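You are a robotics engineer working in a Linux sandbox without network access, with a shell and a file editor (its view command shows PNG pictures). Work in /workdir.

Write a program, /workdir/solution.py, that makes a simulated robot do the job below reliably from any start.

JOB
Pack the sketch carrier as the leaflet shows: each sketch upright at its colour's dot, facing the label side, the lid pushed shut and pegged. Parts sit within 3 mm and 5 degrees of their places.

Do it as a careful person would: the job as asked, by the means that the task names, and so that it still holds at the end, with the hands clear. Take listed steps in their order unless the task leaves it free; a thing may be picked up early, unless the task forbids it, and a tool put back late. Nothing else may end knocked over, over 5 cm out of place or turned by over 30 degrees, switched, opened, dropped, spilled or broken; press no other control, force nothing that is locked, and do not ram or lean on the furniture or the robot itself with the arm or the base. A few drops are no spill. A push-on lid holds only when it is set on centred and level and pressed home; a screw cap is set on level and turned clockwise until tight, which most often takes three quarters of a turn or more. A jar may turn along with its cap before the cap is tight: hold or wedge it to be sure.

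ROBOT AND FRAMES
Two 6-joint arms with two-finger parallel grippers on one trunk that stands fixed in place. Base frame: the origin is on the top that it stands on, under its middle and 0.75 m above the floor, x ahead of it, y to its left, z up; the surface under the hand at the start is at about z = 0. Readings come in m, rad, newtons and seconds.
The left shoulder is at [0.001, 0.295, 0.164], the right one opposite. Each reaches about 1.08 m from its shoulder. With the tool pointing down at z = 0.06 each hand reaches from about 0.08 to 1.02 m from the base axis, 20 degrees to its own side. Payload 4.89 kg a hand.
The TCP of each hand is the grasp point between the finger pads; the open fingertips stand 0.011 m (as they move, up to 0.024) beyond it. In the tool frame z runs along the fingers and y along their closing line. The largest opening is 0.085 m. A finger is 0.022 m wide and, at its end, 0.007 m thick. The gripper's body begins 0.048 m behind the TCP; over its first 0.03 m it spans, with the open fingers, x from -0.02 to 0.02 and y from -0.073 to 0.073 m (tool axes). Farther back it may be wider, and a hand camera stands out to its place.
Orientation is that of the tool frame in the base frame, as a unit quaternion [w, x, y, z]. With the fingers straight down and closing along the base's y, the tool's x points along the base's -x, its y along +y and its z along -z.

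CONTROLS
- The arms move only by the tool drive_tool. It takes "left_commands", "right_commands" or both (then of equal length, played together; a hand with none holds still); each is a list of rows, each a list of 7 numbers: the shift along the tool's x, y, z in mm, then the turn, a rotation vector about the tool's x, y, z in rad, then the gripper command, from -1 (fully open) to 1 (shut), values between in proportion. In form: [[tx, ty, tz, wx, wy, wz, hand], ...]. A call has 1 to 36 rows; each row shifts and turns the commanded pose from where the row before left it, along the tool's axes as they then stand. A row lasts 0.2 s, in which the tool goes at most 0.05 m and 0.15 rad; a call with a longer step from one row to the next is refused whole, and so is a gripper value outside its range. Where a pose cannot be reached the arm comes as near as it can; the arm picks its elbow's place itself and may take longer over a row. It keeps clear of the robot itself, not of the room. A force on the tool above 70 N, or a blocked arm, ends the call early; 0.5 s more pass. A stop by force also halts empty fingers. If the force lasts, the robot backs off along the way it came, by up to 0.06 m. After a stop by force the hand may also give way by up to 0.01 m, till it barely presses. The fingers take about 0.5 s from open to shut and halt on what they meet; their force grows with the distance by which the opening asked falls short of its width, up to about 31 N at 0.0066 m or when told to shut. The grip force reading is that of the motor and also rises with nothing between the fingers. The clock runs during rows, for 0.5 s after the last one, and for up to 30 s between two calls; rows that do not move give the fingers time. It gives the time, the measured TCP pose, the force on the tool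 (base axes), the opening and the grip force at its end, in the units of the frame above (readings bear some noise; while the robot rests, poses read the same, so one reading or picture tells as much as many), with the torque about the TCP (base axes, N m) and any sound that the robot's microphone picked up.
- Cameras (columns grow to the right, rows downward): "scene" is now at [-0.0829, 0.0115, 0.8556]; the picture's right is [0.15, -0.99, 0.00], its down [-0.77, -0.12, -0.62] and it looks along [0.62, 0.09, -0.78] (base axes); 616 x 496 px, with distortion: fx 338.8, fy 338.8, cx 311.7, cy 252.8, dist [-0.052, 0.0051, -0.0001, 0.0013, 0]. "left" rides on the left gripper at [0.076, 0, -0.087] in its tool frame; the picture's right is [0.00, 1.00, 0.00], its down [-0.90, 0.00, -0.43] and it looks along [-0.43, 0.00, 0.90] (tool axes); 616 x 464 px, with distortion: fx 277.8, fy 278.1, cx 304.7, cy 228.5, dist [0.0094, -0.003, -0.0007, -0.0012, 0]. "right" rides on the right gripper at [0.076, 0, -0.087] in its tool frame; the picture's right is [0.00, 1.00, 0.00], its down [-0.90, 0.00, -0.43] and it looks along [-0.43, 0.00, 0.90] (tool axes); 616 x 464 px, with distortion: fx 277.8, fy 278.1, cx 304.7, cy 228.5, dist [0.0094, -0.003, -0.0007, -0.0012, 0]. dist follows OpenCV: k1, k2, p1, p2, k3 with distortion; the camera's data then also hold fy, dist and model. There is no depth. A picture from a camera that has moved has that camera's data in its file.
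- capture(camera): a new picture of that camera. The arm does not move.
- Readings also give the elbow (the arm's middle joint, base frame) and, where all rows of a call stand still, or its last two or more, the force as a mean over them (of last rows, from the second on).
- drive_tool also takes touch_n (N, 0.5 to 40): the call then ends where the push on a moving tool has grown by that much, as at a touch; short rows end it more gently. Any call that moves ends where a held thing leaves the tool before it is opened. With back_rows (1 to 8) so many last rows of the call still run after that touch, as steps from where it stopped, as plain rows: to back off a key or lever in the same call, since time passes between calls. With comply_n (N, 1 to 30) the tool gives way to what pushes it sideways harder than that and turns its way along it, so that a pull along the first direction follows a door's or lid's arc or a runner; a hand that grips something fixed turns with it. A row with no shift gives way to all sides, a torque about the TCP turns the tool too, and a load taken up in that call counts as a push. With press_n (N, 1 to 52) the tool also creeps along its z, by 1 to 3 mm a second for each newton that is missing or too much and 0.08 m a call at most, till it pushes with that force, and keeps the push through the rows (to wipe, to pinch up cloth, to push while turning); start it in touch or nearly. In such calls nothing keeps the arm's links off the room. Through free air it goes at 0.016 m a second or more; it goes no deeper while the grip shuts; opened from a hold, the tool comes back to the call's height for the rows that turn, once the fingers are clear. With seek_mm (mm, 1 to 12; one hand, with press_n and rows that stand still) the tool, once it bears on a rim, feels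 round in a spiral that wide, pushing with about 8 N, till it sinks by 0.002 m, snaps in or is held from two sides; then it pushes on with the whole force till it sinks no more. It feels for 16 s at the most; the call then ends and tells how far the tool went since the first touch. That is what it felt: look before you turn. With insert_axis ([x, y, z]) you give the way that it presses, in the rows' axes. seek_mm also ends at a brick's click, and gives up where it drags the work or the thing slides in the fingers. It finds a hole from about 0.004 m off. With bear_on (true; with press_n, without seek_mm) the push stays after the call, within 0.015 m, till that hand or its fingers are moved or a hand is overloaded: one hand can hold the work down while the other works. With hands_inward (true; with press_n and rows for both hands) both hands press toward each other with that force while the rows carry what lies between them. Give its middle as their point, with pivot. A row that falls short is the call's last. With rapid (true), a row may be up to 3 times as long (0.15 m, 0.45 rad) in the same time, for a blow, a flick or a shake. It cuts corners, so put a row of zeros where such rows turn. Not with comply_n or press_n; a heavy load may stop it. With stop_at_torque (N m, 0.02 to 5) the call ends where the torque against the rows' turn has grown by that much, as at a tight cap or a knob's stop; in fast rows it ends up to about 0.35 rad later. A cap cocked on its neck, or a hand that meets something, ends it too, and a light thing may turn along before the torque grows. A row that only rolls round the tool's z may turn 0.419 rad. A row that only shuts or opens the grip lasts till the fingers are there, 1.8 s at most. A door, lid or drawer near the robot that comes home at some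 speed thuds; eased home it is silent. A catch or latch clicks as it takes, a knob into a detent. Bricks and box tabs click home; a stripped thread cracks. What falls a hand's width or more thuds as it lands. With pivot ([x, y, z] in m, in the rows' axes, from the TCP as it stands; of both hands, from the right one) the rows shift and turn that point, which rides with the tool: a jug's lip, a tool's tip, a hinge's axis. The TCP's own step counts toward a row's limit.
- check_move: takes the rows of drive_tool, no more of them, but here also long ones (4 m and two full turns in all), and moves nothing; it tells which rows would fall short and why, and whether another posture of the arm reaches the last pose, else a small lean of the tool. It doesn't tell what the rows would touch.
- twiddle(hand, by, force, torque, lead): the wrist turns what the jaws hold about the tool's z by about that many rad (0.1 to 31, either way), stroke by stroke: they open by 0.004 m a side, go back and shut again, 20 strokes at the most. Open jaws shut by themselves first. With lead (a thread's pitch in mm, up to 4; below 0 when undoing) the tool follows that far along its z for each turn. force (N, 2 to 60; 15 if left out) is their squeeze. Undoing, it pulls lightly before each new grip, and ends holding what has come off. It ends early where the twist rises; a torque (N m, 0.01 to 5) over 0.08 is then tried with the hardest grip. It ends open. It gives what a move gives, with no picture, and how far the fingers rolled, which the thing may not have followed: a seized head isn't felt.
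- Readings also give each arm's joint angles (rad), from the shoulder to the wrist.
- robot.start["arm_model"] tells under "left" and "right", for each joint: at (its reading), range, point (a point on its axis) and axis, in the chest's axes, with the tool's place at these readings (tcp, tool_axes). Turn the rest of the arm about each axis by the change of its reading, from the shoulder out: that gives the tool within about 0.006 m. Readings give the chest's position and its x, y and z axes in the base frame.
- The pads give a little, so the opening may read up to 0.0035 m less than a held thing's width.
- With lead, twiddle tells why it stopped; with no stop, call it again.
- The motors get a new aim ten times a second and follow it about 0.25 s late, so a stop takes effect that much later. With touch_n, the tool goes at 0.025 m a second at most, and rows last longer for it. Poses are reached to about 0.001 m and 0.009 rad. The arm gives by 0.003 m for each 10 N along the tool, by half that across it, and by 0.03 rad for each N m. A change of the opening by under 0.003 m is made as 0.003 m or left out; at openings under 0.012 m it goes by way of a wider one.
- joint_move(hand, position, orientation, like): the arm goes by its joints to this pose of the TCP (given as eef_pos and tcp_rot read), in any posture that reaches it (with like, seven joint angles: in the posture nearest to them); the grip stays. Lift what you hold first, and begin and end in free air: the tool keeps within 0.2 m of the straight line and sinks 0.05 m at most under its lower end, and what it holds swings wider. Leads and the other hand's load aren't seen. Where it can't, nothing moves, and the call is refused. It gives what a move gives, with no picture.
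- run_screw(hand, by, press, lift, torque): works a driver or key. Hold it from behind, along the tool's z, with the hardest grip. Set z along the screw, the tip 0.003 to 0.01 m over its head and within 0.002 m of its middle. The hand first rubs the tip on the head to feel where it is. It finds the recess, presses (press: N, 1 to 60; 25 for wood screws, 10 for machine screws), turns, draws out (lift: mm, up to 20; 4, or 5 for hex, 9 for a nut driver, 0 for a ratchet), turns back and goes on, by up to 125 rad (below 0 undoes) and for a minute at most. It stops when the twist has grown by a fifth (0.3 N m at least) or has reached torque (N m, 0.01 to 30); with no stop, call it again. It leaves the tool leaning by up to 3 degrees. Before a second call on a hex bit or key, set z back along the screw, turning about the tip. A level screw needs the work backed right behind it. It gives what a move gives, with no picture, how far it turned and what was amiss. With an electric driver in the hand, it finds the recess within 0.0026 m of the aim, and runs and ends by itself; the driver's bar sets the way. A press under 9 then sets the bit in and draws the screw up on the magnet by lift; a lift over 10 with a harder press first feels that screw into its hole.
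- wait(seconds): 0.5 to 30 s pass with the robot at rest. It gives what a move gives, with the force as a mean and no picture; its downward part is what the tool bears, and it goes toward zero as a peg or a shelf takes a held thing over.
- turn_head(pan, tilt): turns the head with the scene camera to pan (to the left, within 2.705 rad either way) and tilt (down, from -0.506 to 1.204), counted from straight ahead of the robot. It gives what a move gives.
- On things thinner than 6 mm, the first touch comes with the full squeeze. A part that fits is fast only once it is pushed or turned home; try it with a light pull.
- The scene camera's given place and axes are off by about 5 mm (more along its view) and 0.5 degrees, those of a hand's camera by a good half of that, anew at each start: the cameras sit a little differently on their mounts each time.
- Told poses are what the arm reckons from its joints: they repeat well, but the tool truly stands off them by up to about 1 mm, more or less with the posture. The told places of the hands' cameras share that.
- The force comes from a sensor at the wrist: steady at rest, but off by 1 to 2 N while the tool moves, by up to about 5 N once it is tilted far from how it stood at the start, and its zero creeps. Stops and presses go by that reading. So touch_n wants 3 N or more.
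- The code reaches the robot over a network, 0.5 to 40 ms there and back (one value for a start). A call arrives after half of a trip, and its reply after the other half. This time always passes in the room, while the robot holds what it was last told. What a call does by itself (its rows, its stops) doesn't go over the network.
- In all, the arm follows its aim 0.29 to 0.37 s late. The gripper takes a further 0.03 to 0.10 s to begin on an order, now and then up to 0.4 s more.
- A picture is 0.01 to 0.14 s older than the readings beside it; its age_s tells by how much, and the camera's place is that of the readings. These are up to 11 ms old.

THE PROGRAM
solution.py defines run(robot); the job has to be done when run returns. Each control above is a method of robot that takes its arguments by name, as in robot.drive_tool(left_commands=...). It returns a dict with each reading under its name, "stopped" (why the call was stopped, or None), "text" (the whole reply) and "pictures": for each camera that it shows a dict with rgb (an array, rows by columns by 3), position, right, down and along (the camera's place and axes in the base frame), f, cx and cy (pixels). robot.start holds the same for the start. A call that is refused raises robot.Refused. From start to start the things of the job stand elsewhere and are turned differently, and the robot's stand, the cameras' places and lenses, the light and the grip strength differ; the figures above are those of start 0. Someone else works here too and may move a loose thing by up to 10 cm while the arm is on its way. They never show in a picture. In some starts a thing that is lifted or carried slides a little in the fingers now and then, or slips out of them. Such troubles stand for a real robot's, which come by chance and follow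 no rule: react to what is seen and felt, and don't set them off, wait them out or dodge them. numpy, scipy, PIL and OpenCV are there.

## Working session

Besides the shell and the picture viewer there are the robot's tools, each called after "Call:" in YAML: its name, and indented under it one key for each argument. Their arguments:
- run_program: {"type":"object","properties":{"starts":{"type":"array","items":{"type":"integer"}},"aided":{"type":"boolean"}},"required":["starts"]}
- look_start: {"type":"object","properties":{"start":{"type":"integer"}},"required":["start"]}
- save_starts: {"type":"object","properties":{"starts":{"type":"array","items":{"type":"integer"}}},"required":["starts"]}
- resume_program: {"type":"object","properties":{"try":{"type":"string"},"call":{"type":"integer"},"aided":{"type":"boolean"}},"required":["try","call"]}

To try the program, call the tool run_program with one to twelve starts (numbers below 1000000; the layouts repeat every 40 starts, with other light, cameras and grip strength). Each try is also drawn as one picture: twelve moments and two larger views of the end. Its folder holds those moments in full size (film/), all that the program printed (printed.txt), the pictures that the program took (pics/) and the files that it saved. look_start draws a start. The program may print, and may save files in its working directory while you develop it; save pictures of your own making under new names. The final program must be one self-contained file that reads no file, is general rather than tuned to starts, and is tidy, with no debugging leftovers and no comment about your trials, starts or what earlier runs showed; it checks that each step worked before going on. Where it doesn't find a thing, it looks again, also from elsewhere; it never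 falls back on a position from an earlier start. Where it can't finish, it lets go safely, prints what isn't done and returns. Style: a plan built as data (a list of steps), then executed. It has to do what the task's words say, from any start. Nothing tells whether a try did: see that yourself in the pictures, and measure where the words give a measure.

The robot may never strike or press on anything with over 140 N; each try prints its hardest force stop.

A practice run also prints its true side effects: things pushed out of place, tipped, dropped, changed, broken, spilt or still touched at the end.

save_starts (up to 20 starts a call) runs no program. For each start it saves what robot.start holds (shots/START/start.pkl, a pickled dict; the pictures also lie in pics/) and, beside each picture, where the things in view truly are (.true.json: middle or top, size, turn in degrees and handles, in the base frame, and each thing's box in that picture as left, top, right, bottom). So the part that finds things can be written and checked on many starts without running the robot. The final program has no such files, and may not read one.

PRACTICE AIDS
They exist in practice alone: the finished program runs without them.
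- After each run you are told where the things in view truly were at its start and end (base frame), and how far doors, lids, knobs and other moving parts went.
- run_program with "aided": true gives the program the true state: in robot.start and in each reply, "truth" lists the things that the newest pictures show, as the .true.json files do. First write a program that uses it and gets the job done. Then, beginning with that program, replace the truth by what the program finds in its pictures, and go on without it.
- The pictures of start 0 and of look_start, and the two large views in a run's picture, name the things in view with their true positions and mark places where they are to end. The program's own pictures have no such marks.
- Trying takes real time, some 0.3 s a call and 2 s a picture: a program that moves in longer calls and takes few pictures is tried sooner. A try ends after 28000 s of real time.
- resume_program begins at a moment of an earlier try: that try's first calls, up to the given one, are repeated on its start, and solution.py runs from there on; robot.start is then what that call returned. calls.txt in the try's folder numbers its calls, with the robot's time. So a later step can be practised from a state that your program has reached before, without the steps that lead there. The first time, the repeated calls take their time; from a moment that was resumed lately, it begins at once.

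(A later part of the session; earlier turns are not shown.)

```bash
cd /workdir; ls; wc -l src/*; cat src/a_head* src/b_view* src/c_carrier*
```

```text
dev
pics
runs
shots
solution.py
src
start0
  104 src/a_head.py
  164 src/b_view.py
  106 src/c_carrier.py
  151 src/d_sketch.py
   86 src/e_lid.py
   71 src/f_peg.py
   72 src/g_arm.py
  138 src/h_hand.py
   84 src/i_job.py
  110 src/j_sketches.py
  233 src/k_lidpeg.py
   41 src/l_plan.py
 1360 total
"""Packs six sketches into their carrier, slides the lid shut and pegs it."""
import contextlib
import itertools
from collections import namedtuple

import cv2
import numpy as np
from scipy.optimize import least_squares
from scipy.spatial.transform import Rotation

# Sizes of the parts, in metres. Places on the carrier are in its own frame:
# the origin is under its middle, x points to the label, y to the rail with the dots.
BOARD_Z = 0.011
RIM_Z = 0.120
RAIL_Z = 0.1105
CARRIER_HALF = 0.076
DOT_Y = 0.0665
DOT_RADIUS = 0.0043
SLOT_Y = -0.0065
SEAT_Z = 0.017
HOLE_Y = 0.0655
SKETCH_LENGTH, SKETCH_HEIGHT, SKETCH_THICKNESS = 0.125, 0.090, 0.003
STAND_TOP_Z = 0.031

# A paint is a list of (lowest hue, highest hue, least saturation), hues in degrees.
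# slot: place along the carrier; tint: log ratio of the dot's colour to that of the wood.
Colour = namedtuple("Colour", "slot tint paint")
COLOURS = {
    "pink": Colour(0.050, (0.12, -0.22, 0.41), [(315, 361, 0.22)]),
    "yellow": Colour(0.030, (0.14, 0.21, -0.52), [(39, 72, 0.64), (49, 72, 0.42)]),
    "blue": Colour(0.010, (-1.12, -0.29, 0.58), [(195, 235, 0.26)]),
    "green": Colour(-0.010, (-0.96, -0.12, -0.16), [(88, 165, 0.24)]),
    "orange": Colour(-0.030, (0.12, -0.33, -0.82), [(13, 26, 0.67), (14, 22.5, 0.5)]),
    "purple": Colour(-0.050, (-0.54, -0.71, 0.35), [(245, 312, 0.24)]),
}

UP = np.array([0.0, 0.0, 1.0])
FINGERS_DOWN = np.diag([-1.0, 1.0, -1.0])


# ---------------------------------------------------------------- geometry

def about(axis, degrees):
    return Rotation.from_euler(axis, degrees, degrees=True).as_matrix()


def turned(vector):
    return Rotation.from_rotvec(vector).as_matrix()


def turn_of(matrix):
    return Rotation.from_matrix(matrix).as_rotvec()


def unit(vector):
    return vector / np.linalg.norm(vector, axis=-1, keepdims=True)


def wrapped(degrees):
    return (degrees + 180.0) % 360.0 - 180.0


def heading(vector):
    return np.degrees(np.arctan2(vector[1], vector[0]))


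class Pose:
    """A frame: its origin and its axes (columns) in the parent frame."""

    def __init__(self, origin, axes=np.eye(3)):
        self.origin = np.array(origin, float)
        self.axes = np.array(axes, float)

    def __mul__(self, other):
        return Pose(self.point(other.origin), self.axes @ other.axes)

    def point(self, points):
        return np.asarray(points, float) @ self.axes.T + self.origin

    def inverse(self):
        return Pose(-self.origin @ self.axes, self.axes.T)

    def shifted(self, vector):
        return Pose(self.origin + vector, self.axes)

    def raised(self, height):
        return self.shifted(UP * height)

    def at_height(self, z):
        return self.raised(z - self.origin[2])

    def nudged(self, change):
        """Shifted and turned along and about its own axes."""
        return self * Pose(change[:3], turned(change[3:]))

    @property
    def yaw(self):
        return heading(self.axes[:, 0])


def flat_pose(x, y, yaw, z=0.0):
    return Pose([x, y, z], about("z", yaw))


# ---------------------------------------------------------------- pictures

class View:
    """A picture with its camera; mount corrects the camera's told pose and the arm's told height."""

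    def __init__(self, picture, mount=np.zeros(7)):
        self.rgb = np.asarray(picture["rgb"], np.float32)
        axes = np.array([picture["right"], picture["down"], picture["along"]], float).T
        self.told = Pose(picture["position"], Rotation.from_matrix(axes).as_matrix())
        self.remount(mount)
        self.focal = np.array([picture["f"], picture.get("fy", picture["f"])])
        self.centre = np.array([picture["cx"], picture["cy"]])
        self.dist = np.array(picture.get("dist", np.zeros(5)), float)

    def remount(self, mount):
        self.pose = self.told.nudged(mount[:6]).raised(mount[6])

    def project(self, points):
        local = self.pose.inverse().point(points)
        depth = np.maximum(local[..., 2], 1e-3)
        x, y = np.clip(local[..., 0] / depth, -3, 3), np.clip(local[..., 1] / depth, -3, 3)
        k1, k2, p1, p2, k3 = self.dist
        r = x * x + y * y
        gain = 1 + r * (k1 + r * (k2 + r * k3))
        bent = np.stack([x * gain + 2 * p1 * x * y + p2 * (r + 2 * x * x),
                         y * gain + 2 * p2 * x * y + p1 * (r + 2 * y * y)], -1)
        return bent * self.focal + self.centre

    def rays(self, pixels):
        bent = (np.asarray(pixels, float).reshape(-1, 1, 2) - self.centre) / self.focal
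        straight = cv2.undistortPoints(bent, np.eye(3), self.dist).reshape(-1, 2)
        return unit(np.c_[straight, np.ones(len(straight))]) @ self.pose.axes.T

    def onto(self, pixels, z):
        """Where the pixels' rays meet the level plane at height z."""
        rays = self.rays(pixels)
        reach = (z - self.pose.origin[2]) / np.minimum(rays[:, 2], -1e-3)
        return self.pose.origin + rays * reach[:, None]

    def inside(self, pixels, margin=2):
        size = np.array(self.rgb.shape[1::-1])
        return np.all((pixels >= margin) & (pixels <= size - 1 - margin), -1)

    def sample(self, pixels, image=None):
        """Values at a two-dimensional array of pixel places."""
        return cv2.remap(self.rgb if image is None else image, pixels.astype(np.float32), None, cv2.INTER_LINEAR)

    def patch(self, frame, half_x, half_y, step, image=None):
        """The picture laid onto a frame's x-y plane, and the point that each cell shows."""
        xs, ys = np.arange(-half_x, half_x + step / 2, step), np.arange(-half_y, half_y + step / 2, step)
        grid = np.meshgrid(xs, ys)
        points = frame.point(np.stack([*grid, np.zeros_like(grid[0])], -1))
        return self.sample(self.project(points), image), points

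    def painted(self, paint):
        """Which pixels have one of a paint's colours."""
        hue, saturation, value = cv2.split(cv2.cvtColor(cv2.GaussianBlur(self.rgb, (0, 0), 0.7), cv2.COLOR_RGB2HSV))
        return np.any([(hue >= low) & (hue <= high) & (saturation >= least) for low, high, least in paint], 0) & (value > 35)


def logged(rgb):
    return np.log(np.asarray(rgb, np.float32) + 8)


def ring(inner, outer):
    span = np.arange(-int(outer), int(outer) + 1)
    distance = np.hypot(*np.meshgrid(span, span))
    kernel = ((distance >= inner) & (distance <= outer)).astype(np.float32)
    return kernel / kernel.sum()


def peaks(score, least, count, spacing=5):
    """Rows and columns of the highest local maxima."""
    top = (score >= cv2.dilate(score, np.ones((spacing, spacing)))) & (score > least)
    places = np.argwhere(top)
    return places[np.argsort(-score[top])[:count]]


def blobs(mask, least, bridge=3):
    """The convex outline and the pixel count of each patch of a mask, the largest first."""
    joined = cv2.morphologyEx(mask.astype(np.uint8), cv2.MORPH_CLOSE, np.ones((bridge, bridge)))
    joined = cv2.morphologyEx(joined, cv2.MORPH_OPEN, np.ones((2, 2)), anchor=(0, 0))
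    contours, _ = cv2.findContours(joined, cv2.RETR_EXTERNAL, cv2.CHAIN_APPROX_SIMPLE)
    found = [(cv2.convexHull(contour)[:, 0].astype(np.float32), cv2.contourArea(contour)) for contour in contours]
    return sorted((blob for blob in found if blob[1] >= least), key=lambda blob: -blob[1])


def largest_quad(outline):
    corners = cv2.approxPolyDP(outline, 0.006 * cv2.arcLength(outline, True), True)[:, 0]
    quads = [np.array(quad) for quad in itertools.combinations(corners, 4)]
    return max(quads, key=cv2.contourArea) if quads else None


def rectangle_poses(view, quad, half_x, half_y):
    """The poses in which a rectangle would look like the quad."""
    model = np.array([[-half_x, -half_y, 0], [half_x, -half_y, 0], [half_x, half_y, 0], [-half_x, half_y, 0]])
    rays = view.rays(quad) @ view.pose.axes
    poses = []
    for first in (0, 1):
        seen = np.roll(rays[:, :2] / rays[:, 2:], first, 0)
        _, turns, shifts, _ = cv2.solvePnPGeneric(model, seen, np.eye(3), None, flags=cv2.SOLVEPNP_IPPE)
        for turn, shift in zip(turns, shifts):
            if np.isfinite(turn).all() and np.isfinite(shift).all():
                pose = view.pose * Pose(shift.ravel(), turned(turn.ravel()))
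                poses.append((np.abs(view.project(pose.point(model)) - np.roll(quad, first, 0)).max(), pose))
    return sorted(poses, key=lambda entry: entry[0])


def box_edges(half, eye, spacing, centre=(0, 0, 0)):
    """Points on those edges of a box that show from eye, and the edges' directions; all in its frame."""
    half, eye = np.array(half), eye - centre
    points, directions = [], []
    for along in range(3):
        across = [axis for axis in range(3) if axis != along]
        count = int(2 * half[along] / spacing)
        for signs in itertools.product((-1, 1), repeat=2):
            if count >= 2 and np.any(eye[across] * signs > half[across]):
                edge = np.zeros((count, 3))
                edge[:, across] = half[across] * signs
                edge[:, along] = ((np.arange(count) + 0.5) * 2 / count - 1) * half[along]
                points.append(edge + centre)
                directions.append(np.tile(np.eye(3)[along], (count, 1)))
    return np.concatenate(points), np.concatenate(directions)


def edge_strengths(view, pose, edges, offsets):
    """How sharply the picture changes across each edge point, at offsets (pixels) to either side."""
    points, directions = edges
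    at = view.project(pose.point(points))
    along = unit(view.project(pose.point(points + 0.001 * directions)) - at + 1e-9)
    across = along[:, ::-1] * [1, -1]
    places = at[:, None] + across[:, None] * offsets[:, None]
    change = sum(view.sample(places + (slide * along + 0.7 * across)[:, None])
                 - view.sample(places + (slide * along - 0.7 * across)[:, None]) for slide in (-1.2, 0, 1.2))
    return at, across, np.linalg.norm(change, axis=2) / 3 * view.inside(at, 4)[:, None]


def fit_edges(view, pose, edges_from, freedom, reaches=(4, 2.5, 1.5), faint=12.0):
    """Moves a pose till its model's edges lie on the picture's; also tells what share of them shows.

    freedom is how far the pose may be off along and about its own axes.
    """
    freedom = np.array(freedom, float)
    for reach in reaches:
        edges = edges_from(pose.inverse().point(view.pose.origin))
        offsets = np.arange(-reach - 0.5, reach + 0.6, 0.5)
        at, across, strength = edge_strengths(view, pose, edges, offsets)
        left, middle, right = strength[:, :-2], strength[:, 1:-1], strength[:, 2:]
        ridge = np.minimum(middle / faint, 1 + middle / faint / 20) * (middle >= left) * (middle >= right)
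        best = (np.arange(len(at)), np.argmax(ridge * np.exp(-0.5 * (offsets[1:-1] / reach) ** 2), 1))
        bend = np.minimum(left[best] - 2 * middle[best] + right[best], -1e-6)
        found = offsets[1:-1][best[1]] + np.clip(0.25 * (left[best] - right[best]) / bend, -0.5, 0.5)
        weight = np.minimum(ridge[best], 1) ** 2

        def misses(change):
            moved = view.project(pose.nudged(change * freedom).point(edges[0])) - at
            return np.r_[weight * (np.sum(moved * across, 1) - found), 0.3 * change]

        pose = pose.nudged(least_squares(misses, np.zeros(6), loss="cauchy", f_scale=0.2 * reach, max_nfev=12).x * freedom)
    strength = edge_strengths(view, pose, edges, np.array([-1.5, 0, 1.5]))[2]
    sharp = strength[:, 1] - np.minimum(strength[:, 0], strength[:, 2])
    return pose, np.mean(np.clip(2 * sharp / faint, 0, 1) * (strength[:, 1] >= 0.8 * strength.max(1)))


# ---------------------------------------------------------------- finding the carrier

def dot_place(name):
    return np.array([COLOURS[name].slot, DOT_Y, RAIL_Z])


def dot_row(view, middle, reach):
    """The carrier's rough pose, from the best row of coloured dots within reach of middle."""
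    step = 0.001
    image, points = view.patch(Pose([middle[0], middle[1], RAIL_Z]), reach, reach, step)
    image = logged(image)
    contrast = cv2.filter2D(image, -1, ring(0, 2.5)) - cv2.filter2D(image, -1, ring(5.5, 7.5))
    scores, spots = {}, {}
    for name, colour in COLOURS.items():
        tint = np.array(colour.tint, np.float32)
        amount = contrast @ tint / (tint @ tint)
        rest = np.linalg.norm(contrast - amount[..., None] * tint, axis=2) / np.linalg.norm(tint)
        match = np.minimum(amount, 1) - rest
        spots[name] = [points[tuple(place)] for place in peaks(match, 0.15, 12)]
        scores[name] = np.clip(cv2.dilate(match, np.ones((3, 3))) / 0.5, 0, 1)
    best, best_score = None, 2.6
    for first, second in itertools.combinations(COLOURS, 2):
        apart = COLOURS[first].slot - COLOURS[second].slot
        for a, b in itertools.product(spots[first], spots[second]):
            if abs(np.linalg.norm(a - b) - apart) > 0.0015 + 0.03 * apart:
                continue
            axes = about("z", heading(a - b))
            pose = Pose((a + b - axes @ (dot_place(first) + dot_place(second))) / 2, axes)
            cells = np.round((pose.point([dot_place(name) for name in COLOURS]) - points[0, 0]) / step).astype(int)
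            if cells[:, :2].min() < 0 or cells[:, :2].max() >= len(image):
                continue
            score = sum(scores[name][cell[1], cell[0]] for name, cell in zip(COLOURS, cells)) + apart
            if score > best_score:
                best, best_score = pose, score
    return best


def disc_centre(view, frame, radius, tint):
    """The middle of a disc of the given tint near the frame's origin, or None if it is not whole."""
    step = 0.00025
    image, points = view.patch(frame, radius + 0.005, radius + 0.005, step)
    centre = frame.origin
    for _ in range(4):
        distance = np.linalg.norm(points - centre, axis=2)
        around = np.median(image[(distance > radius + 0.0012) & (distance < radius + 0.0028)], 0)
        within = np.median(image[distance < radius * 0.6], 0)
        change, seen = within - around, logged(within) - logged(around)
        if np.linalg.norm(change) < 12 or unit(seen) @ unit(np.array(tint)) < 0.7:
            return None
        share = (image - around) @ change / (change @ change)
        stray = np.linalg.norm(image - around - share[..., None] * change, axis=2) / np.linalg.norm(change)
        weight = np.clip((share - 0.3) / 0.4, 0, 1) * (distance < radius + 0.0012) * (stray < 0.6)
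        if weight.sum() < 10:
            return None
        centre = np.tensordot(weight, points, 2) / weight.sum()
        if np.linalg.norm(centre - frame.origin) > 0.003:
            return None
    size = np.sqrt(weight.sum() / np.pi) * step
    return centre if abs(size / radius - 1) < 0.12 else None


def dot_pixels(view, rough):
    """The pixel at the middle of each dot that shows whole."""
    found = {}
    for name, colour in COLOURS.items():
        centre = disc_centre(view, rough * Pose(dot_place(name)), DOT_RADIUS, colour.tint)
        if centre is not None:
            found[name] = view.project(centre)
    return found


def fit_carrier(view, dots):
    """The carrier's pose from its dots' pixels; a dot that is off the row is left out."""
    dots = dict(dots)
    while len(dots) >= 3:
        slots = np.array([COLOURS[name].slot for name in dots])
        points = view.onto(list(dots.values()), RAIL_Z)
        along, middle = np.polyfit(slots, points, 1)
        misses = np.linalg.norm(points - middle - slots[:, None] * along, axis=1)
        if misses.max() < 0.0003 + 0.001 * np.linalg.norm(middle - view.pose.origin):
            axes = about("z", heading(along))
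            return Pose(points.mean(0) - axes @ [slots.mean(), DOT_Y, RAIL_Z], axes)
        del dots[list(dots)[misses.argmax()]]
    return None


def find_dots(view, middle, reach):
    rough = dot_row(view, middle, reach)
    return {} if rough is None else dot_pixels(view, rough)


def fit_mount(sightings, carrier):
    """How a hand's camera truly sits, from pictures of the dots taken in several poses; and the worst miss."""
    spread = np.array([0.003] * 3 + [0.005] * 3 + [0.0015])

    def misses(values):
        pose = flat_pose(*values[7:])
        out = [0.15 * values[:7] / spread]
        for view, dots in sightings:
            view.remount(values[:7])
            out.append((view.project(pose.point([dot_place(name) for name in dots])) - list(dots.values())).ravel())
        return np.concatenate(out)

    start = np.r_[np.zeros(7), carrier.origin[:2], carrier.yaw]
    fit = least_squares(misses, start, x_scale=np.r_[spread, 0.003, 0.003, 0.3], loss="soft_l1", f_scale=0.3)
    return fit.x[:7], flat_pose(*fit.x[7:]), np.percentile(np.abs(fit.fun[7:]), 90)
```

```bash
cd /workdir; cat src/d_sketch* src/e_lid* src/f_peg*
```

```text
# ---------------------------------------------------------------- finding the sketches
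# A sketch's frame has its origin in its middle, x out of the painted face and z to the picture's top.

SKETCH_HALF = np.array([SKETCH_THICKNESS, SKETCH_LENGTH, SKETCH_HEIGHT]) / 2
PLAIN = 0.045


def sketch_edges(eye):
    return box_edges(SKETCH_HALF, eye, 0.005)


def edges_above_stand(eye):
    points, directions = sketch_edges(eye)
    shown = (np.abs(points[:, 1]) > 0.042) | (points[:, 2] > 0)
    return points[shown], directions[shown]


def sketch_quads(view, name, bridge):
    for outline, area in blobs(view.painted(COLOURS[name].paint), 120, bridge)[:30]:
        quad = largest_quad(outline)
        if quad is not None and cv2.contourArea(quad) > 0.75 * area and area > 0.5 * cv2.contourArea(outline):
            yield quad


def facing_camera(view, origin, normal, top):
    normal = normal * np.sign(normal @ (view.pose.origin - origin))
    return Pose(origin, np.c_[normal, np.cross(top, normal), top])


def loose_guesses(view, quad):
    """The poses, in any attitude near the table, in which a sketch would fill the quad."""
    size = cv2.arcLength(quad, True) / 4
    for miss, face in rectangle_poses(view, quad, SKETCH_HALF[1], SKETCH_HALF[2])[:3]:
        distance = np.linalg.norm(face.origin - view.pose.origin)
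        if miss < 1.5 + 0.1 * size and abs(face.origin[2] - 0.06) < 0.07 + 0.12 * distance:
            yield facing_camera(view, face.origin, face.axes[:, 2], face.axes[:, 1] * np.sign(face.axes[2, 1] + 1e-9))


def standing_guesses(view, quad):
    """The poses of a sketch that stands on the board with a side of the quad as its top edge."""
    corners = view.onto(quad, BOARD_Z + SKETCH_HEIGHT)
    for a, b in zip(corners, np.roll(corners, 1, 0)):
        if abs(np.linalg.norm(a - b) - SKETCH_LENGTH) < 0.025:
            pose = facing_camera(view, (a + b) / 2 - UP * SKETCH_HALF[2], unit(np.cross(a - b, UP)), UP)
            if pose.axes[:, 0] @ (corners.mean(0) - a) > 0:
                yield pose


def lying_guesses(view, quad):
    """The poses of a sketch that lies on the board with a side of the quad as a long edge."""
    corners = view.onto(quad, BOARD_Z)
    for first in (0, 1):
        along = unit(corners[first] - corners[first + 1] + corners[first - 1] - corners[first - 2])
        yield facing_camera(view, corners.mean(0), UP, np.cross(along, UP))


def corner_miss(view, quad, sketch):
    """How far a sketch's corners would show from the quad's, as a share of the quad's size."""
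    corners = view.project(sketch.point(SKETCH_HALF * [[0, y, z] for y in (-1, 1) for z in (-1, 1)]))
    return np.linalg.norm(corners[:, None] - quad, axis=2).min(1).mean() / (cv2.arcLength(quad, True) / 4)


def spot_sketch(view, name):
    """Rough places of the patches in a picture from afar that could be this sketch, the likeliest first."""
    spots = []
    for quad in sketch_quads(view, name, 5):
        guesses = [*standing_guesses(view, quad), *lying_guesses(view, quad)]
        misses = [corner_miss(view, quad, guess) - 0.05 * guess.axes[2, 2] for guess in guesses]
        spots.append((min(misses), guesses[np.argmin(misses)].origin))
    return [place for miss, place in sorted(spots, key=lambda spot: spot[0]) if miss < 0.3]


def find_sketch(view, name, near):
    """The pose of a sketch that shows from close by, x toward the camera; or None."""
    starts = []
    for quad in itertools.chain(sketch_quads(view, name, 5), sketch_quads(view, name, 17)):
        starts += [(pose, edges_above_stand, [0.005, 0.005, 0, 0, 0.03, 0.05], 0.12)
                   for pose in standing_guesses(view, quad)]
        starts += [(pose, sketch_edges, [0.005] * 3 + [0.1] * 3, 0.0) for pose in loose_guesses(view, quad)]
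    mask = view.painted(COLOURS[name].paint).astype(np.float32)
    best, best_score = None, 0.62
    for guess, edges, freedom, credit in starts:
        if np.linalg.norm(guess.origin - near) > 0.16:
            continue
        for depth in (0, -SKETCH_THICKNESS):
            pose, share = fit_edges(view, guess.nudged([depth, 0, 0, 0, 0, 0]), edges, freedom, (7, 4, 2.5, 1.5))
            lowest = pose.origin[2] - np.abs(pose.axes[2]) @ SKETCH_HALF
            if share + credit > best_score and lowest > -0.008 and view.sample(face_pixels(view, pose), mask).mean() > 0.3:
                best, best_score = pose, share + credit
    return best


def face_pixels(view, sketch):
    """Where the face that the camera sees lies in the picture, as a grid with the frame's top first."""
    side = np.sign(sketch.inverse().point(view.pose.origin)[0])
    across, down = np.meshgrid(np.arange(-0.056, 0.057, 0.002), np.arange(-0.04, 0.041, 0.002))
    return view.project(sketch.point(np.stack([np.full_like(down, side * SKETCH_HALF[0]), side * across, -down], -1)))


def face_detail(view, sketch):
    """How busy the face is that the camera sees; a sketch's back stays under PLAIN."""
    image = logged(view.sample(face_pixels(view, sketch))[:26])
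    detail = cv2.GaussianBlur(image, (0, 0), 1) - cv2.GaussianBlur(image, (0, 0), 4)
    return np.percentile(np.abs(detail).max(2), 80)


def edge_shows(view, sketch):
    """Whether a thin strip shows where a sketch in this pose would have its top edge."""
    image = view.patch(sketch * Pose([0, 0.015, SKETCH_HALF[2]]), 0.006, 0.035, 0.0005)[0]
    contrast = np.minimum(*(np.linalg.norm(image[:, 8:17] - image[:, 8 + aside:17 + aside], axis=2) for aside in (-8, 8)))
    return np.mean(contrast.max(1) > 18) > 0.8


def strip_steps(view, pixel, half_width, kind):
    """Rows near a pixel where a strip down the picture begins (1), ends (-1) or changes (0), and how clearly."""
    rows = np.arange(-32, 32.1, 0.25)
    places = np.stack(np.meshgrid(pixel[0] + np.arange(-12, 12.1, 0.5), pixel[1] + rows), -1)
    image = cv2.GaussianBlur(logged(view.sample(places)), (0, 0), sigmaX=1, sigmaY=2)
    middle, *sides = (image[:, 17 + aside:32 + aside] for aside in (0, -2 * half_width, 2 * half_width))
    if kind == 0:
        change = np.linalg.norm(middle[12:] - middle[:-12], axis=2) - np.minimum(*(np.linalg.norm(side[12:] - side[:-12], axis=2) for side in sides))
    else:
        shows = np.minimum(*(np.linalg.norm(middle - side, axis=2) for side in sides))
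        change = kind * (shows[12:] - shows[:-12]) - np.minimum(shows[12:], shows[:-12]) / 2
    change = change.max(1, keepdims=True)
    return [(pixel[1] + rows[row + 6], change[row, 0]) for row, _ in peaks(change, 0.03, 4, 15)]


def held_sketch(view, expected):
    """The pose of a sketch between the fingers, which may have slid or turned in its own plane.

    The hand's camera looks along it; three of its corners show as steps in a strip down the picture.
    """
    side = np.sign(expected.inverse().point(view.pose.origin)[1])
    corners = SKETCH_HALF * [[0, side, -1], [0, side, 1], [0, -side, 1]]
    pixels = view.project(expected.point(corners))
    at_grip = Pose([0, 0, SKETCH_HALF[2] - 0.008])

    def moved(values):
        return expected * at_grip.nudged(np.r_[0, values * [0.0015, 0.004, 0.012], 0, 0]) * at_grip.inverse()

    slopes = np.array([view.project(moved(values).point(corners))[:, 1] - pixels[:, 1] for values in np.eye(3)]).T
    steps = [strip_steps(view, *corner) + [(np.nan, 0.0)] for corner in zip(pixels, (4, 7, 4), (1, 0, -1))]
    fits = []
    for choice in itertools.product(*steps):
        rows, clearness = np.array(choice).T
        seen = np.isfinite(rows)
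        terms, wanted = np.r_[slopes[seen] / 0.6, np.eye(3)], np.r_[(rows - pixels[:, 1])[seen] / 0.6, np.zeros(3)]
        values = np.linalg.lstsq(terms, wanted, rcond=None)[0]
        fits.append((np.sum(4 * np.tanh(clearness / 0.15)) - np.log1p((terms @ values - wanted) ** 2).sum(), values))
    return moved(max(fits, key=lambda fit: fit[0])[1])


# ---------------------------------------------------------------- finding the lid
# The lid's frame has its origin on top of the handle, x along the handle and y toward the peg hole.

HANDLE_HALF = np.array([0.026, 0.009, 0.0105])
HANDLE_HEIGHT = 0.024
LID_HALF_WIDTH, LID_FRONT, LID_BACK = 0.072, -0.0925, 0.0525
LID_SHUT = Pose([0, 0.0225, RAIL_Z + HANDLE_HEIGHT])


def handle_edges(eye):
    return box_edges(HANDLE_HALF, eye, 0.003, -UP * HANDLE_HALF[2])


def handle_colour(view):
    red, green, blue = cv2.split(logged(cv2.GaussianBlur(view.rgb, (0, 0), 0.7)))
    warmth = red - green - 0.45 * (green - blue)
    return (warmth > np.median(warmth[:300]) + 0.11) & (green > blue - 0.05) & (red - green < 0.68)


def fit_handle(view, mask, guess, freedom):
    """The handle's pose near a guess, and how well the picture bears it out (0 to 1)."""
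    pose, share = fit_edges(view, guess, handle_edges, freedom, (6, 4, 2.5, 1.5))
    top = view.project(pose.point(np.stack(np.meshgrid(np.linspace(-0.022, 0.022, 12), [-0.005, 0, 0.005], 0), -1)[:, :, 0]))
    return pose, share * view.sample(top, mask.astype(np.float32)).mean()


def plate_tint(view):
    return logged(view.rgb) @ np.float32([-1, 0.6, 0.4])


def plate_evidence(view, lid):
    """How much greener the picture is inside the clear plate's outline than outside it."""
    tint = plate_tint(view)
    along = np.linspace(-0.06, 0.06, 25)
    sides = [(np.c_[along, np.full(25, y)], [0, np.sign(y)]) for y in (LID_FRONT, LID_BACK)]
    sides += [(np.c_[np.full(8, x), np.linspace(-0.086, -0.058, 8)], [np.sign(x), 0]) for x in (-LID_HALF_WIDTH, LID_HALF_WIDTH)]
    steps = []
    for points, outward in sides:
        places = points[:, None] + np.outer([-0.008, -0.006, -0.004, 0.004, 0.006, 0.008], outward)
        pixels = view.project(lid.point(np.dstack([places, np.full(places.shape[:2], -2 * HANDLE_HALF[2])])))
        values = view.sample(pixels, tint)
        steps += list((values[:, :3].mean(1) - values[:, 3:].mean(1)) * view.inside(pixels).all(1))
    return np.mean(np.clip(np.array(steps) / 0.04, -1, 1))


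def find_lid(view, barred, floor=BOARD_Z):
    """The pose of the lid, if it shows lying at about the height floor, and not at a barred point."""
    mask = handle_colour(view)
    best, best_score = None, 0.0
    for outline, _ in blobs(mask, 50)[:25]:
        middle, size, angle = cv2.minAreaRect(view.onto(outline, floor + 0.018)[:, :2].astype(np.float32))
        if not (0.042 < max(size) < 0.080 and 0.013 < min(size) < 0.042) or barred(view.onto(outline.mean(0), RIM_Z)[0]):
            continue
        guess = flat_pose(*middle, angle + 90 * (size[1] > size[0]), floor + HANDLE_HEIGHT)
        pose, share = fit_handle(view, mask, guess, [0.005, 0.005, 0, 0, 0, 0.1])
        ways = sorted(((plate_evidence(view, lid), lid) for lid in (pose, pose * flat_pose(0, 0, 180))), key=lambda way: way[0])
        evidence, lid = ways[1]
        if share > 0.3 and evidence > 0.25 and evidence > ways[0][0] + 0.2 and share + evidence > best_score:
            best, best_score = lid, share + evidence
    return best


def held_lid(view, expected):
    """The pose of the lid between the fingers: across from the plate's edge under the camera, in height from the handle."""
    side = np.sign(expected.inverse().point(view.pose.origin)[0])
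    edge = expected * Pose([side * LID_HALF_WIDTH, -0.02, -2 * HANDLE_HALF[2]])
    tint, points = view.patch(edge, 0.009, 0.05, 0.0002, cv2.GaussianBlur(plate_tint(view), (0, 0), 1))
    steps = np.median(side * (tint[:, :-10] - tint[:, 10:]), 0)
    across = edge.inverse().point(points[0, steps.argmax() + 5])[0] if steps.max() > 0.02 else 0.0
    mask = handle_colour(view)
    fits = [fit_handle(view, mask, expected.nudged([across, 0, -slid, 0, 0, 0]), [0, 0.001, 0.005, 0, 0, 0])
            for slid in (0, 0.003, 0.006, 0.009)]
    lid = max(fits, key=lambda fit: fit[1])[0]
    return expected.nudged([across, 0, lid.origin[2] - expected.origin[2], 0, 0, 0])


def find_lid_in_groove(view, carrier):
    """The pose of the lid, if it shows anywhere along its groove."""
    mask = handle_colour(view)
    cover, points = view.patch(carrier * LID_SHUT.shifted([0, 0.06, 0]), 0.022, 0.075, 0.001, mask.astype(np.float32))
    bands = np.convolve(cover.mean(1), np.r_[[-0.5] * 4, [1] * 16, [-0.5] * 4] / 16, "same")
    guess = Pose(points[bands.argmax()].mean(0), carrier.axes)
    lid, share = fit_handle(view, mask, guess, [0.002, 0.005, 0, 0, 0, 0.01])
    return lid if share > 0.3 else None


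# ---------------------------------------------------------------- finding the peg
# The peg's frame has its origin in the middle of the head, and z away from the pin.

PEG_RADIUS, PEG_STANDING_HEIGHT = 0.008, 0.024
PEG_HOME = Pose([0, HOLE_Y, 0.121])
PEG_SURFACE = np.array([[radius * np.cos(angle), radius * np.sin(angle), z]
                        for radius, z in [(0.0061, 0.008), (0.008, 0.0053), (0.008, -0.006), (0.0022, -0.023)]
                        for angle in np.linspace(0, 2 * np.pi, 32, endpoint=False)])
COMPASS = np.array([[np.cos(angle), np.sin(angle)] for angle in np.linspace(0, 2 * np.pi, 24, endpoint=False)]).T


def above_ground(values):
    """How far each cell of a patch lies above the level of those round it."""
    ground = cv2.medianBlur(np.clip(values * 100 + 50, 0, 255).astype(np.uint8), 81)
    return values - (ground / 100 - 0.5)


def brass_outlines(view, middle, reach):
    """The outlines, in pixels, of the peg-sized patches of brass within reach of a point."""
    step = 0.0005
    image, points = view.patch(Pose(middle), reach + 0.02, reach + 0.02, step)
    red, green, blue = cv2.split(logged(cv2.GaussianBlur(image, (0, 0), 1)))
    brassy = above_ground(2 * green - blue - red) * (red > green - 0.05)
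    near_brass = cv2.dilate((brassy > 0.3).astype(np.uint8), ring(0, 15).astype(bool).astype(np.uint8), iterations=2) > 0
    glare = (above_ground(green - 4) > 0.12) & (green > np.log(222))
    for outline, _ in blobs(((brassy > 0.17) | glare) & near_brass, 300, 7):
        size = np.array(cv2.minAreaRect(outline)[1]) * step
        if 0.012 < size.min() < 0.024 and size.max() < 0.045:
            yield view.project(points[tuple(outline.astype(int).T[::-1])])


def fit_peg(view, outline, guess, freedom):
    """The pose near a guess in which the peg fills the outline, and by how far it misses it."""
    scale = 1000 * np.linalg.norm(guess.origin - view.pose.origin) / view.focal[0]

    def misses(values):
        model = view.project(guess.nudged(values[:6] * freedom).point(PEG_SURFACE))
        return np.r_[((model @ COMPASS).max(0) - (outline @ COMPASS).max(0)) * scale + values[6], 0.1 * values[:6], 2 * values[6]]

    fit = least_squares(misses, np.zeros(7), loss="soft_l1", f_scale=0.5, max_nfev=25)
    return np.sqrt(np.mean(fit.fun ** 2)) / 1000, guess.nudged(fit.x[:6] * freedom)


def find_peg(view, near, reach, floor, barred=lambda point: False):
    """The pose of the peg, standing or lying at about the height floor; or None."""
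    fits = []
    for outline in brass_outlines(view, [near[0], near[1], floor + 0.02], reach):
        points = view.onto(outline, floor + 0.015)
        middle = Pose((points.min(0) + points.max(0)) / 2)
        if barred(view.onto(outline.mean(0), RAIL_Z)[0]):
            continue
        fits.append(fit_peg(view, outline, middle.at_height(floor + PEG_STANDING_HEIGHT), np.array([0.01, 0.01, 0, 0, 0, 0])))
        along = np.linalg.svd(points - middle.origin, full_matrices=False)[2][0]
        for axis in (along, -along):
            lying = Pose(middle.origin, np.c_[UP, np.cross(axis, UP), axis]).at_height(floor + PEG_RADIUS)
            miss, pose = fit_peg(view, outline, lying, np.array([0, 0.01, 0.01, 0.3, 0, 0]))
            fits.append((miss + 0.0004, pose))
    miss, pose = min(fits, key=lambda fit: fit[0], default=(np.inf, None))
    return pose if miss < 0.0006 + 0.002 * (view.pose.origin[2] - floor) else None


def crossing(first_eye, first_point, second_eye, second_point):
    """The point where two lines of sight come nearest each other, and how near that is."""
    first, second = unit(first_point - first_eye), unit(second_point - second_eye)
    reaches = np.linalg.lstsq(np.c_[first, -second], second_eye - first_eye, rcond=None)[0]
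    a, b = first_eye + reaches[0] * first, second_eye + reaches[1] * second
    return (a + b) / 2, np.linalg.norm(a - b)
```

```bash
cd /workdir; cat src/g_arm* src/h_hand* src/i_job*
```

```text
# ---------------------------------------------------------------- the arms

class Trouble(Exception):
    """A step has gone wrong; another go at it may put that right."""


class Dropped(Trouble):
    """What a hand held has left it."""


def pointing(yaw, tilt=0.0):
    """Fingers down with the camera looking toward yaw, and the wrist leaning that way by tilt."""
    return about("z", yaw) @ about("y", tilt) @ FINGERS_DOWN


def ways(start, goal, step):
    """The rows' poses for a straight move: turning the short way round, then the long way."""
    turn = turn_of(start.axes.T @ goal.axes)
    angle, shift = np.linalg.norm(turn), goal.origin - start.origin
    for share in [1] if angle < 0.3 else [1, 1 - 2 * np.pi / angle]:
        count = max(1, int(np.ceil(max(np.linalg.norm(shift) / step, abs(share) * angle / min(0.13, 6 * step)))))
        yield [Pose(start.origin + shift * part, start.axes @ turned(turn * share * part)) for part in np.arange(1, count + 1) / count]


class Arm:
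    """An arm's kinematics, to tell beforehand whether it can follow a way."""

    def __init__(self, reply, side):
        model = reply["arm_model"][side]
        chest = Pose(reply["chest position"], np.array(reply["chest axes"]).T)
        self.used = np.array([low < high for low, high in model["range"]])
        self.rest = np.array(model["at"])[self.used]
        self.limits = np.array(model["range"])[self.used]
        self.points = chest.point(model["point"])[self.used]
        self.axes = unit(np.array(model["axis"])[self.used] @ chest.axes.T)
        self.tool = chest * Pose(model["tcp"], Rotation.from_matrix(np.array(model["tool_axes"]).T).as_matrix())

    def posture(self, joints):
        """The tool's pose, and a point on and the direction of each joint's axis."""
        carried, points, axes = Pose(np.zeros(3)), [], []
        for point, axis, turn in zip(self.points, self.axes, turned(self.axes * (joints - self.rest)[:, None])):
            points.append(carried.point(point))
            axes.append(carried.axes @ axis)
            carried = carried * Pose(point - turn @ point, turn)
        return carried * self.tool, np.array(points), np.array(axes)

    def solve(self, pose, joints):
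        """The joint angles for a pose near the given ones, or None."""
        for _ in range(10):
            tool, points, axes = self.posture(joints)
            miss = np.r_[pose.origin - tool.origin, turn_of(pose.axes @ tool.axes.T)]
            if np.abs(miss).max() < 0.001:
                within = (joints > self.limits[:, 0] + 0.04) & (joints < self.limits[:, 1] - 0.04)
                return joints if within.all() else None
            slopes = np.c_[np.cross(axes, tool.origin - points), axes].T
            joints = joints + slopes.T @ np.linalg.solve(slopes @ slopes.T + 1e-5 * np.eye(6), miss)
        return None

    def route(self, start, joints, goals, step):
        """The poses, row by row, from start through the goals, each turn taken the way round that the wrist allows."""
        path = []
        for goal in goals:
            for leg in ways(path[-1] if path else start, goal, step):
                end = joints
                for pose in leg:
                    end = None if end is None else self.solve(pose, end)
                if end is not None:
                    break
            else:
                return None
            path, joints = path + leg, end
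        return path


class Hand:
    """Moves one hand and reads its sensors."""

    TRAVEL_Z = 0.24

    def __init__(self, robot, side):
        self.robot, self.side, self.reply = robot, side, robot.start
        self.arm = Arm(robot.start, side)
        self.rest = Pose([0.36, 0.34 if side == "left" else -0.34, 0.38], pointing(-90))
        self.mount = np.zeros(7)
        self.aim = self.pose
        self.camera = self.pose.inverse() * View(robot.start["pictures"][side]).told
        self.opening = 0.085
        self.picked_at = None

    def read(self, name):
        return np.array(self.reply[f"{self.side}_{name}"])

    @property
    def pose(self):
        return Pose(self.read("eef_pos"), Rotation.from_quat(np.roll(self.read("tcp_rot"), -1)).as_matrix()).raised(self.mount[6])

    @property
    def gap(self):
        return float(self.read("finger_gap"))

    def remount(self, mount):
        self.aim, self.mount = self.aim.raised(mount[6] - self.mount[6]), mount

    def route(self, goals, step=0.045):
        return self.arm.route(self.aim, self.read("joint angles")[self.arm.used], goals, step)

    def move(self, *goals, step=0.045, opening=None, still=0, touch=None):
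        """Goes straight through the goals, step by step; tells whether a touch of that many newtons ended it."""
        path = self.route(goals, step)
        if path is None:
            raise Trouble(f"the {self.side} hand cannot reach there")
        self.opening = self.opening if opening is None else opening
        poses = [self.aim, *path]
        poses += poses[-1:] * still
        steps = [a.inverse() * b for a, b in zip(poses, poses[1:])]
        rows = [[*(1000 * row.origin), *turn_of(row.axes), 1 - 2 * self.opening / 0.085] for row in steps]
        guard = {} if touch is None else {"touch_n": touch}
        for first in range(0, len(rows), 36):
            self.reply = self.robot.drive_tool(**{f"{self.side}_commands": np.array(rows[first:first + 36]).tolist()}, **guard)
            if self.reply["stopped"]:
                return self.stopped(self.reply["stopped"])
        return self.arrived(poses[-1], touch is None and sum(np.linalg.norm(row.origin) for row in steps) > 0.015)

    def stopped(self, reason):
        self.aim = self.pose
        if "left the tool" in reason:
            raise Dropped(f"it slipped out of the {self.side} hand")
        if "as much as was asked" not in reason:
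            raise Trouble(reason)
        return True

    def arrived(self, goal, freely):
        """Keeps track of the commanded pose, which the robot doesn't tell, and which free moves reveal."""
        miss = goal.inverse() * self.pose
        if np.linalg.norm(miss.origin) > 0.012 or np.linalg.norm(turn_of(miss.axes)) > 0.1:
            self.aim = self.pose
            raise Trouble(f"the {self.side} hand fell short")
        self.aim = goal.nudged(np.r_[0.5 * miss.origin, 0.3 * turn_of(miss.axes)]) if freely else goal
        return False

    def over(self, goal):
        """The corners of a way to the goal that passes above everything on the board."""
        height = max(self.aim.origin[2], goal.origin[2], self.TRAVEL_Z)
        corners = [self.aim.at_height(height), goal.at_height(height)]
        if np.linalg.norm((goal.origin - self.aim.origin)[:2]) < 0.02 and np.linalg.norm(turn_of(goal.axes.T @ self.aim.axes)) < 0.2:
            corners = []
        return [*corners, goal]

    def reaches(self, *goals):
        return self.route([*self.over(goals[0]), *goals[1:]]) is not None

    def travel(self, goal, **options):
        self.move(*self.over(goal), **options)

    def park(self):
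        if np.linalg.norm(self.aim.origin - self.rest.origin) > 0.01:
            self.travel(self.rest)

    def vantage(self, point, yaw, distance, tilt=0.0):
        """The pose from which the camera has the point in its middle."""
        axes = pointing(yaw, tilt)
        return Pose(point - axes @ self.camera.point([0, 0, distance]), axes)

    def look(self):
        return View(self.robot.capture(camera=self.side)["pictures"][self.side], self.mount)

    def look_from(self, pose, **options):
        self.travel(pose, still=2, **options)
        return self.look()

    def reach_for(self, grasp):
        """Brings the open fingers down round a thing, gently over the last stretch; gives the pose that this began at."""
        approach = grasp.nudged([0, 0, -0.025, 0, 0, 0])
        self.move(approach)
        if self.move(grasp, step=0.005, touch=6) and np.linalg.norm(self.pose.origin - grasp.origin) > 0.004:
            self.move(approach, step=0.01)
            raise Trouble("the fingers met something on their way in")
        return approach

    def take(self, grasp, width):
        """Shuts the fingers on a thing of that width."""
        approach, opening = self.reach_for(grasp), self.opening
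        self.move(opening=0.0, still=4)
        if abs(self.gap - width) > 0.0022:
            self.move(opening=opening, still=3)
            self.move(approach, step=0.01)
            raise Trouble("the fingers missed it")

    def lift(self):
        self.picked_at = self.aim
        self.move(self.aim.at_height(max(self.TRAVEL_Z, self.aim.origin[2] + 0.13)), step=0.025)

    def check_grip(self):
        if self.gap < 0.0008:
            raise Dropped(f"it slipped out of the {self.side} hand")

    def release(self, opening, rise, aside=0.0):
        """Opens only as far as asked, giving way a little to one side, and draws the fingers straight up."""
        self.picked_at = None
        self.move(self.aim.shifted(aside), opening=opening, still=3)
        self.move(self.aim.raised(rise), step=0.01)

    def clear(self):
        """Sets down what the hand holds where it took it from, and goes to rest."""
        if self.picked_at is not None and self.gap > 0.0008:
            self.travel(self.picked_at.raised(0.035))
            self.move(self.picked_at.raised(-0.002), step=0.003, touch=4)
        if self.opening == 0:
            self.release(self.gap + 0.01, 0.04)
        self.park()


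# ---------------------------------------------------------------- the job

class Job:
    """The hands, and what is known of the things."""

    def __init__(self, robot):
        self.robot = robot
        self.left, self.right = Hand(robot, "left"), Hand(robot, "right")
        self.carrier = None
        self.overview = None
        self.begun = set()

    def use(self, hand):
        """Gets the other hand out of this one's way."""
        (self.right if hand is self.left else self.left).park()
        return hand

    def hand_for(self, point):
        return self.left if point[1] > self.carrier.origin[1] else self.right

    def scene(self):
        return View(self.robot.capture(camera="scene")["pictures"]["scene"])

    def overviews(self):
        """Pictures of the whole work place, each from somewhere else."""
        for hand, x, y in [(self.left, 0.52, 0.05), (self.right, 0.62, -0.12), (self.left, 0.62, 0.25), (self.right, 0.46, -0.25)]:
            yield self.use(hand).look_from(Pose([x, y, 0.42], pointing(0)))

    def see_carrier(self, view):
        """Takes the carrier's pose from a picture; tells whether it showed."""
        dots = find_dots(view, self.carrier.point([0, DOT_Y, 0]), 0.09)
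        dots = dots if len(dots) >= 3 else find_dots(view, self.carrier.origin, 0.26)
        carrier = fit_carrier(view, dots)
        self.carrier = carrier or self.carrier
        return carrier is not None

    def watch_carrier(self, hand, place, **options):
        """Looks at the carrier from a place in its frame, again if it has moved, and from beside if need be."""
        for aside in [0, 0, 0.015, -0.015, 0.03]:
            before = self.carrier
            view = hand.look_from(before * place.shifted([aside, 0, abs(aside)]), **options)
            if self.see_carrier(view) and np.linalg.norm(self.carrier.origin - before.origin) < 0.008:
                return view
        raise Trouble("the carrier's dots don't show")

    def on_carrier(self, point):
        return np.abs(self.carrier.inverse().point(point)[:2]).max() < CARRIER_HALF + 0.005

    def first_go(self, name):
        first = name not in self.begun
        self.begun.add(name)
        return first


def find_carrier(job):
    for view in job.overviews():
        middle = view.onto(view.centre - [0, 60], RAIL_Z)[0]
        job.carrier = fit_carrier(view, find_dots(view, middle, 0.3))
        if job.carrier is not None:
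            job.overview = view
            return
    raise Trouble("the carrier doesn't show")


def calibrate(job, side):
    """Finds out how a hand's camera sits, from the carrier's dots."""
    hand = job.use(getattr(job, side))
    hand.remount(np.zeros(7))
    job.watch_carrier(hand, Pose([0, 0.04, 0.3], pointing(-90)))
    sightings = []
    for z, yaw, tilt in [(0.3, -90, 0), (0.2, -90, -20), (0.2, -90, 25), (0.2, -90, 0), (0.2, 0, 0)]:
        hand.move(job.carrier * Pose([0, 0.04, z], pointing(yaw, tilt)), still=2)
        view = hand.look()
        dots = find_dots(view, job.carrier.point([0, DOT_Y, 0]), 0.09)
        sightings += [(view, dots)] * (len(dots) >= 3)
    if len(sightings) < 4:
        raise Trouble("too few of the carrier's dots show")
    mount, carrier, miss = fit_mount(sightings, job.carrier)
    if miss > 0.8:
        raise Trouble("the pictures of the carrier don't agree")
    hand.remount(mount)
    job.carrier = carrier
```

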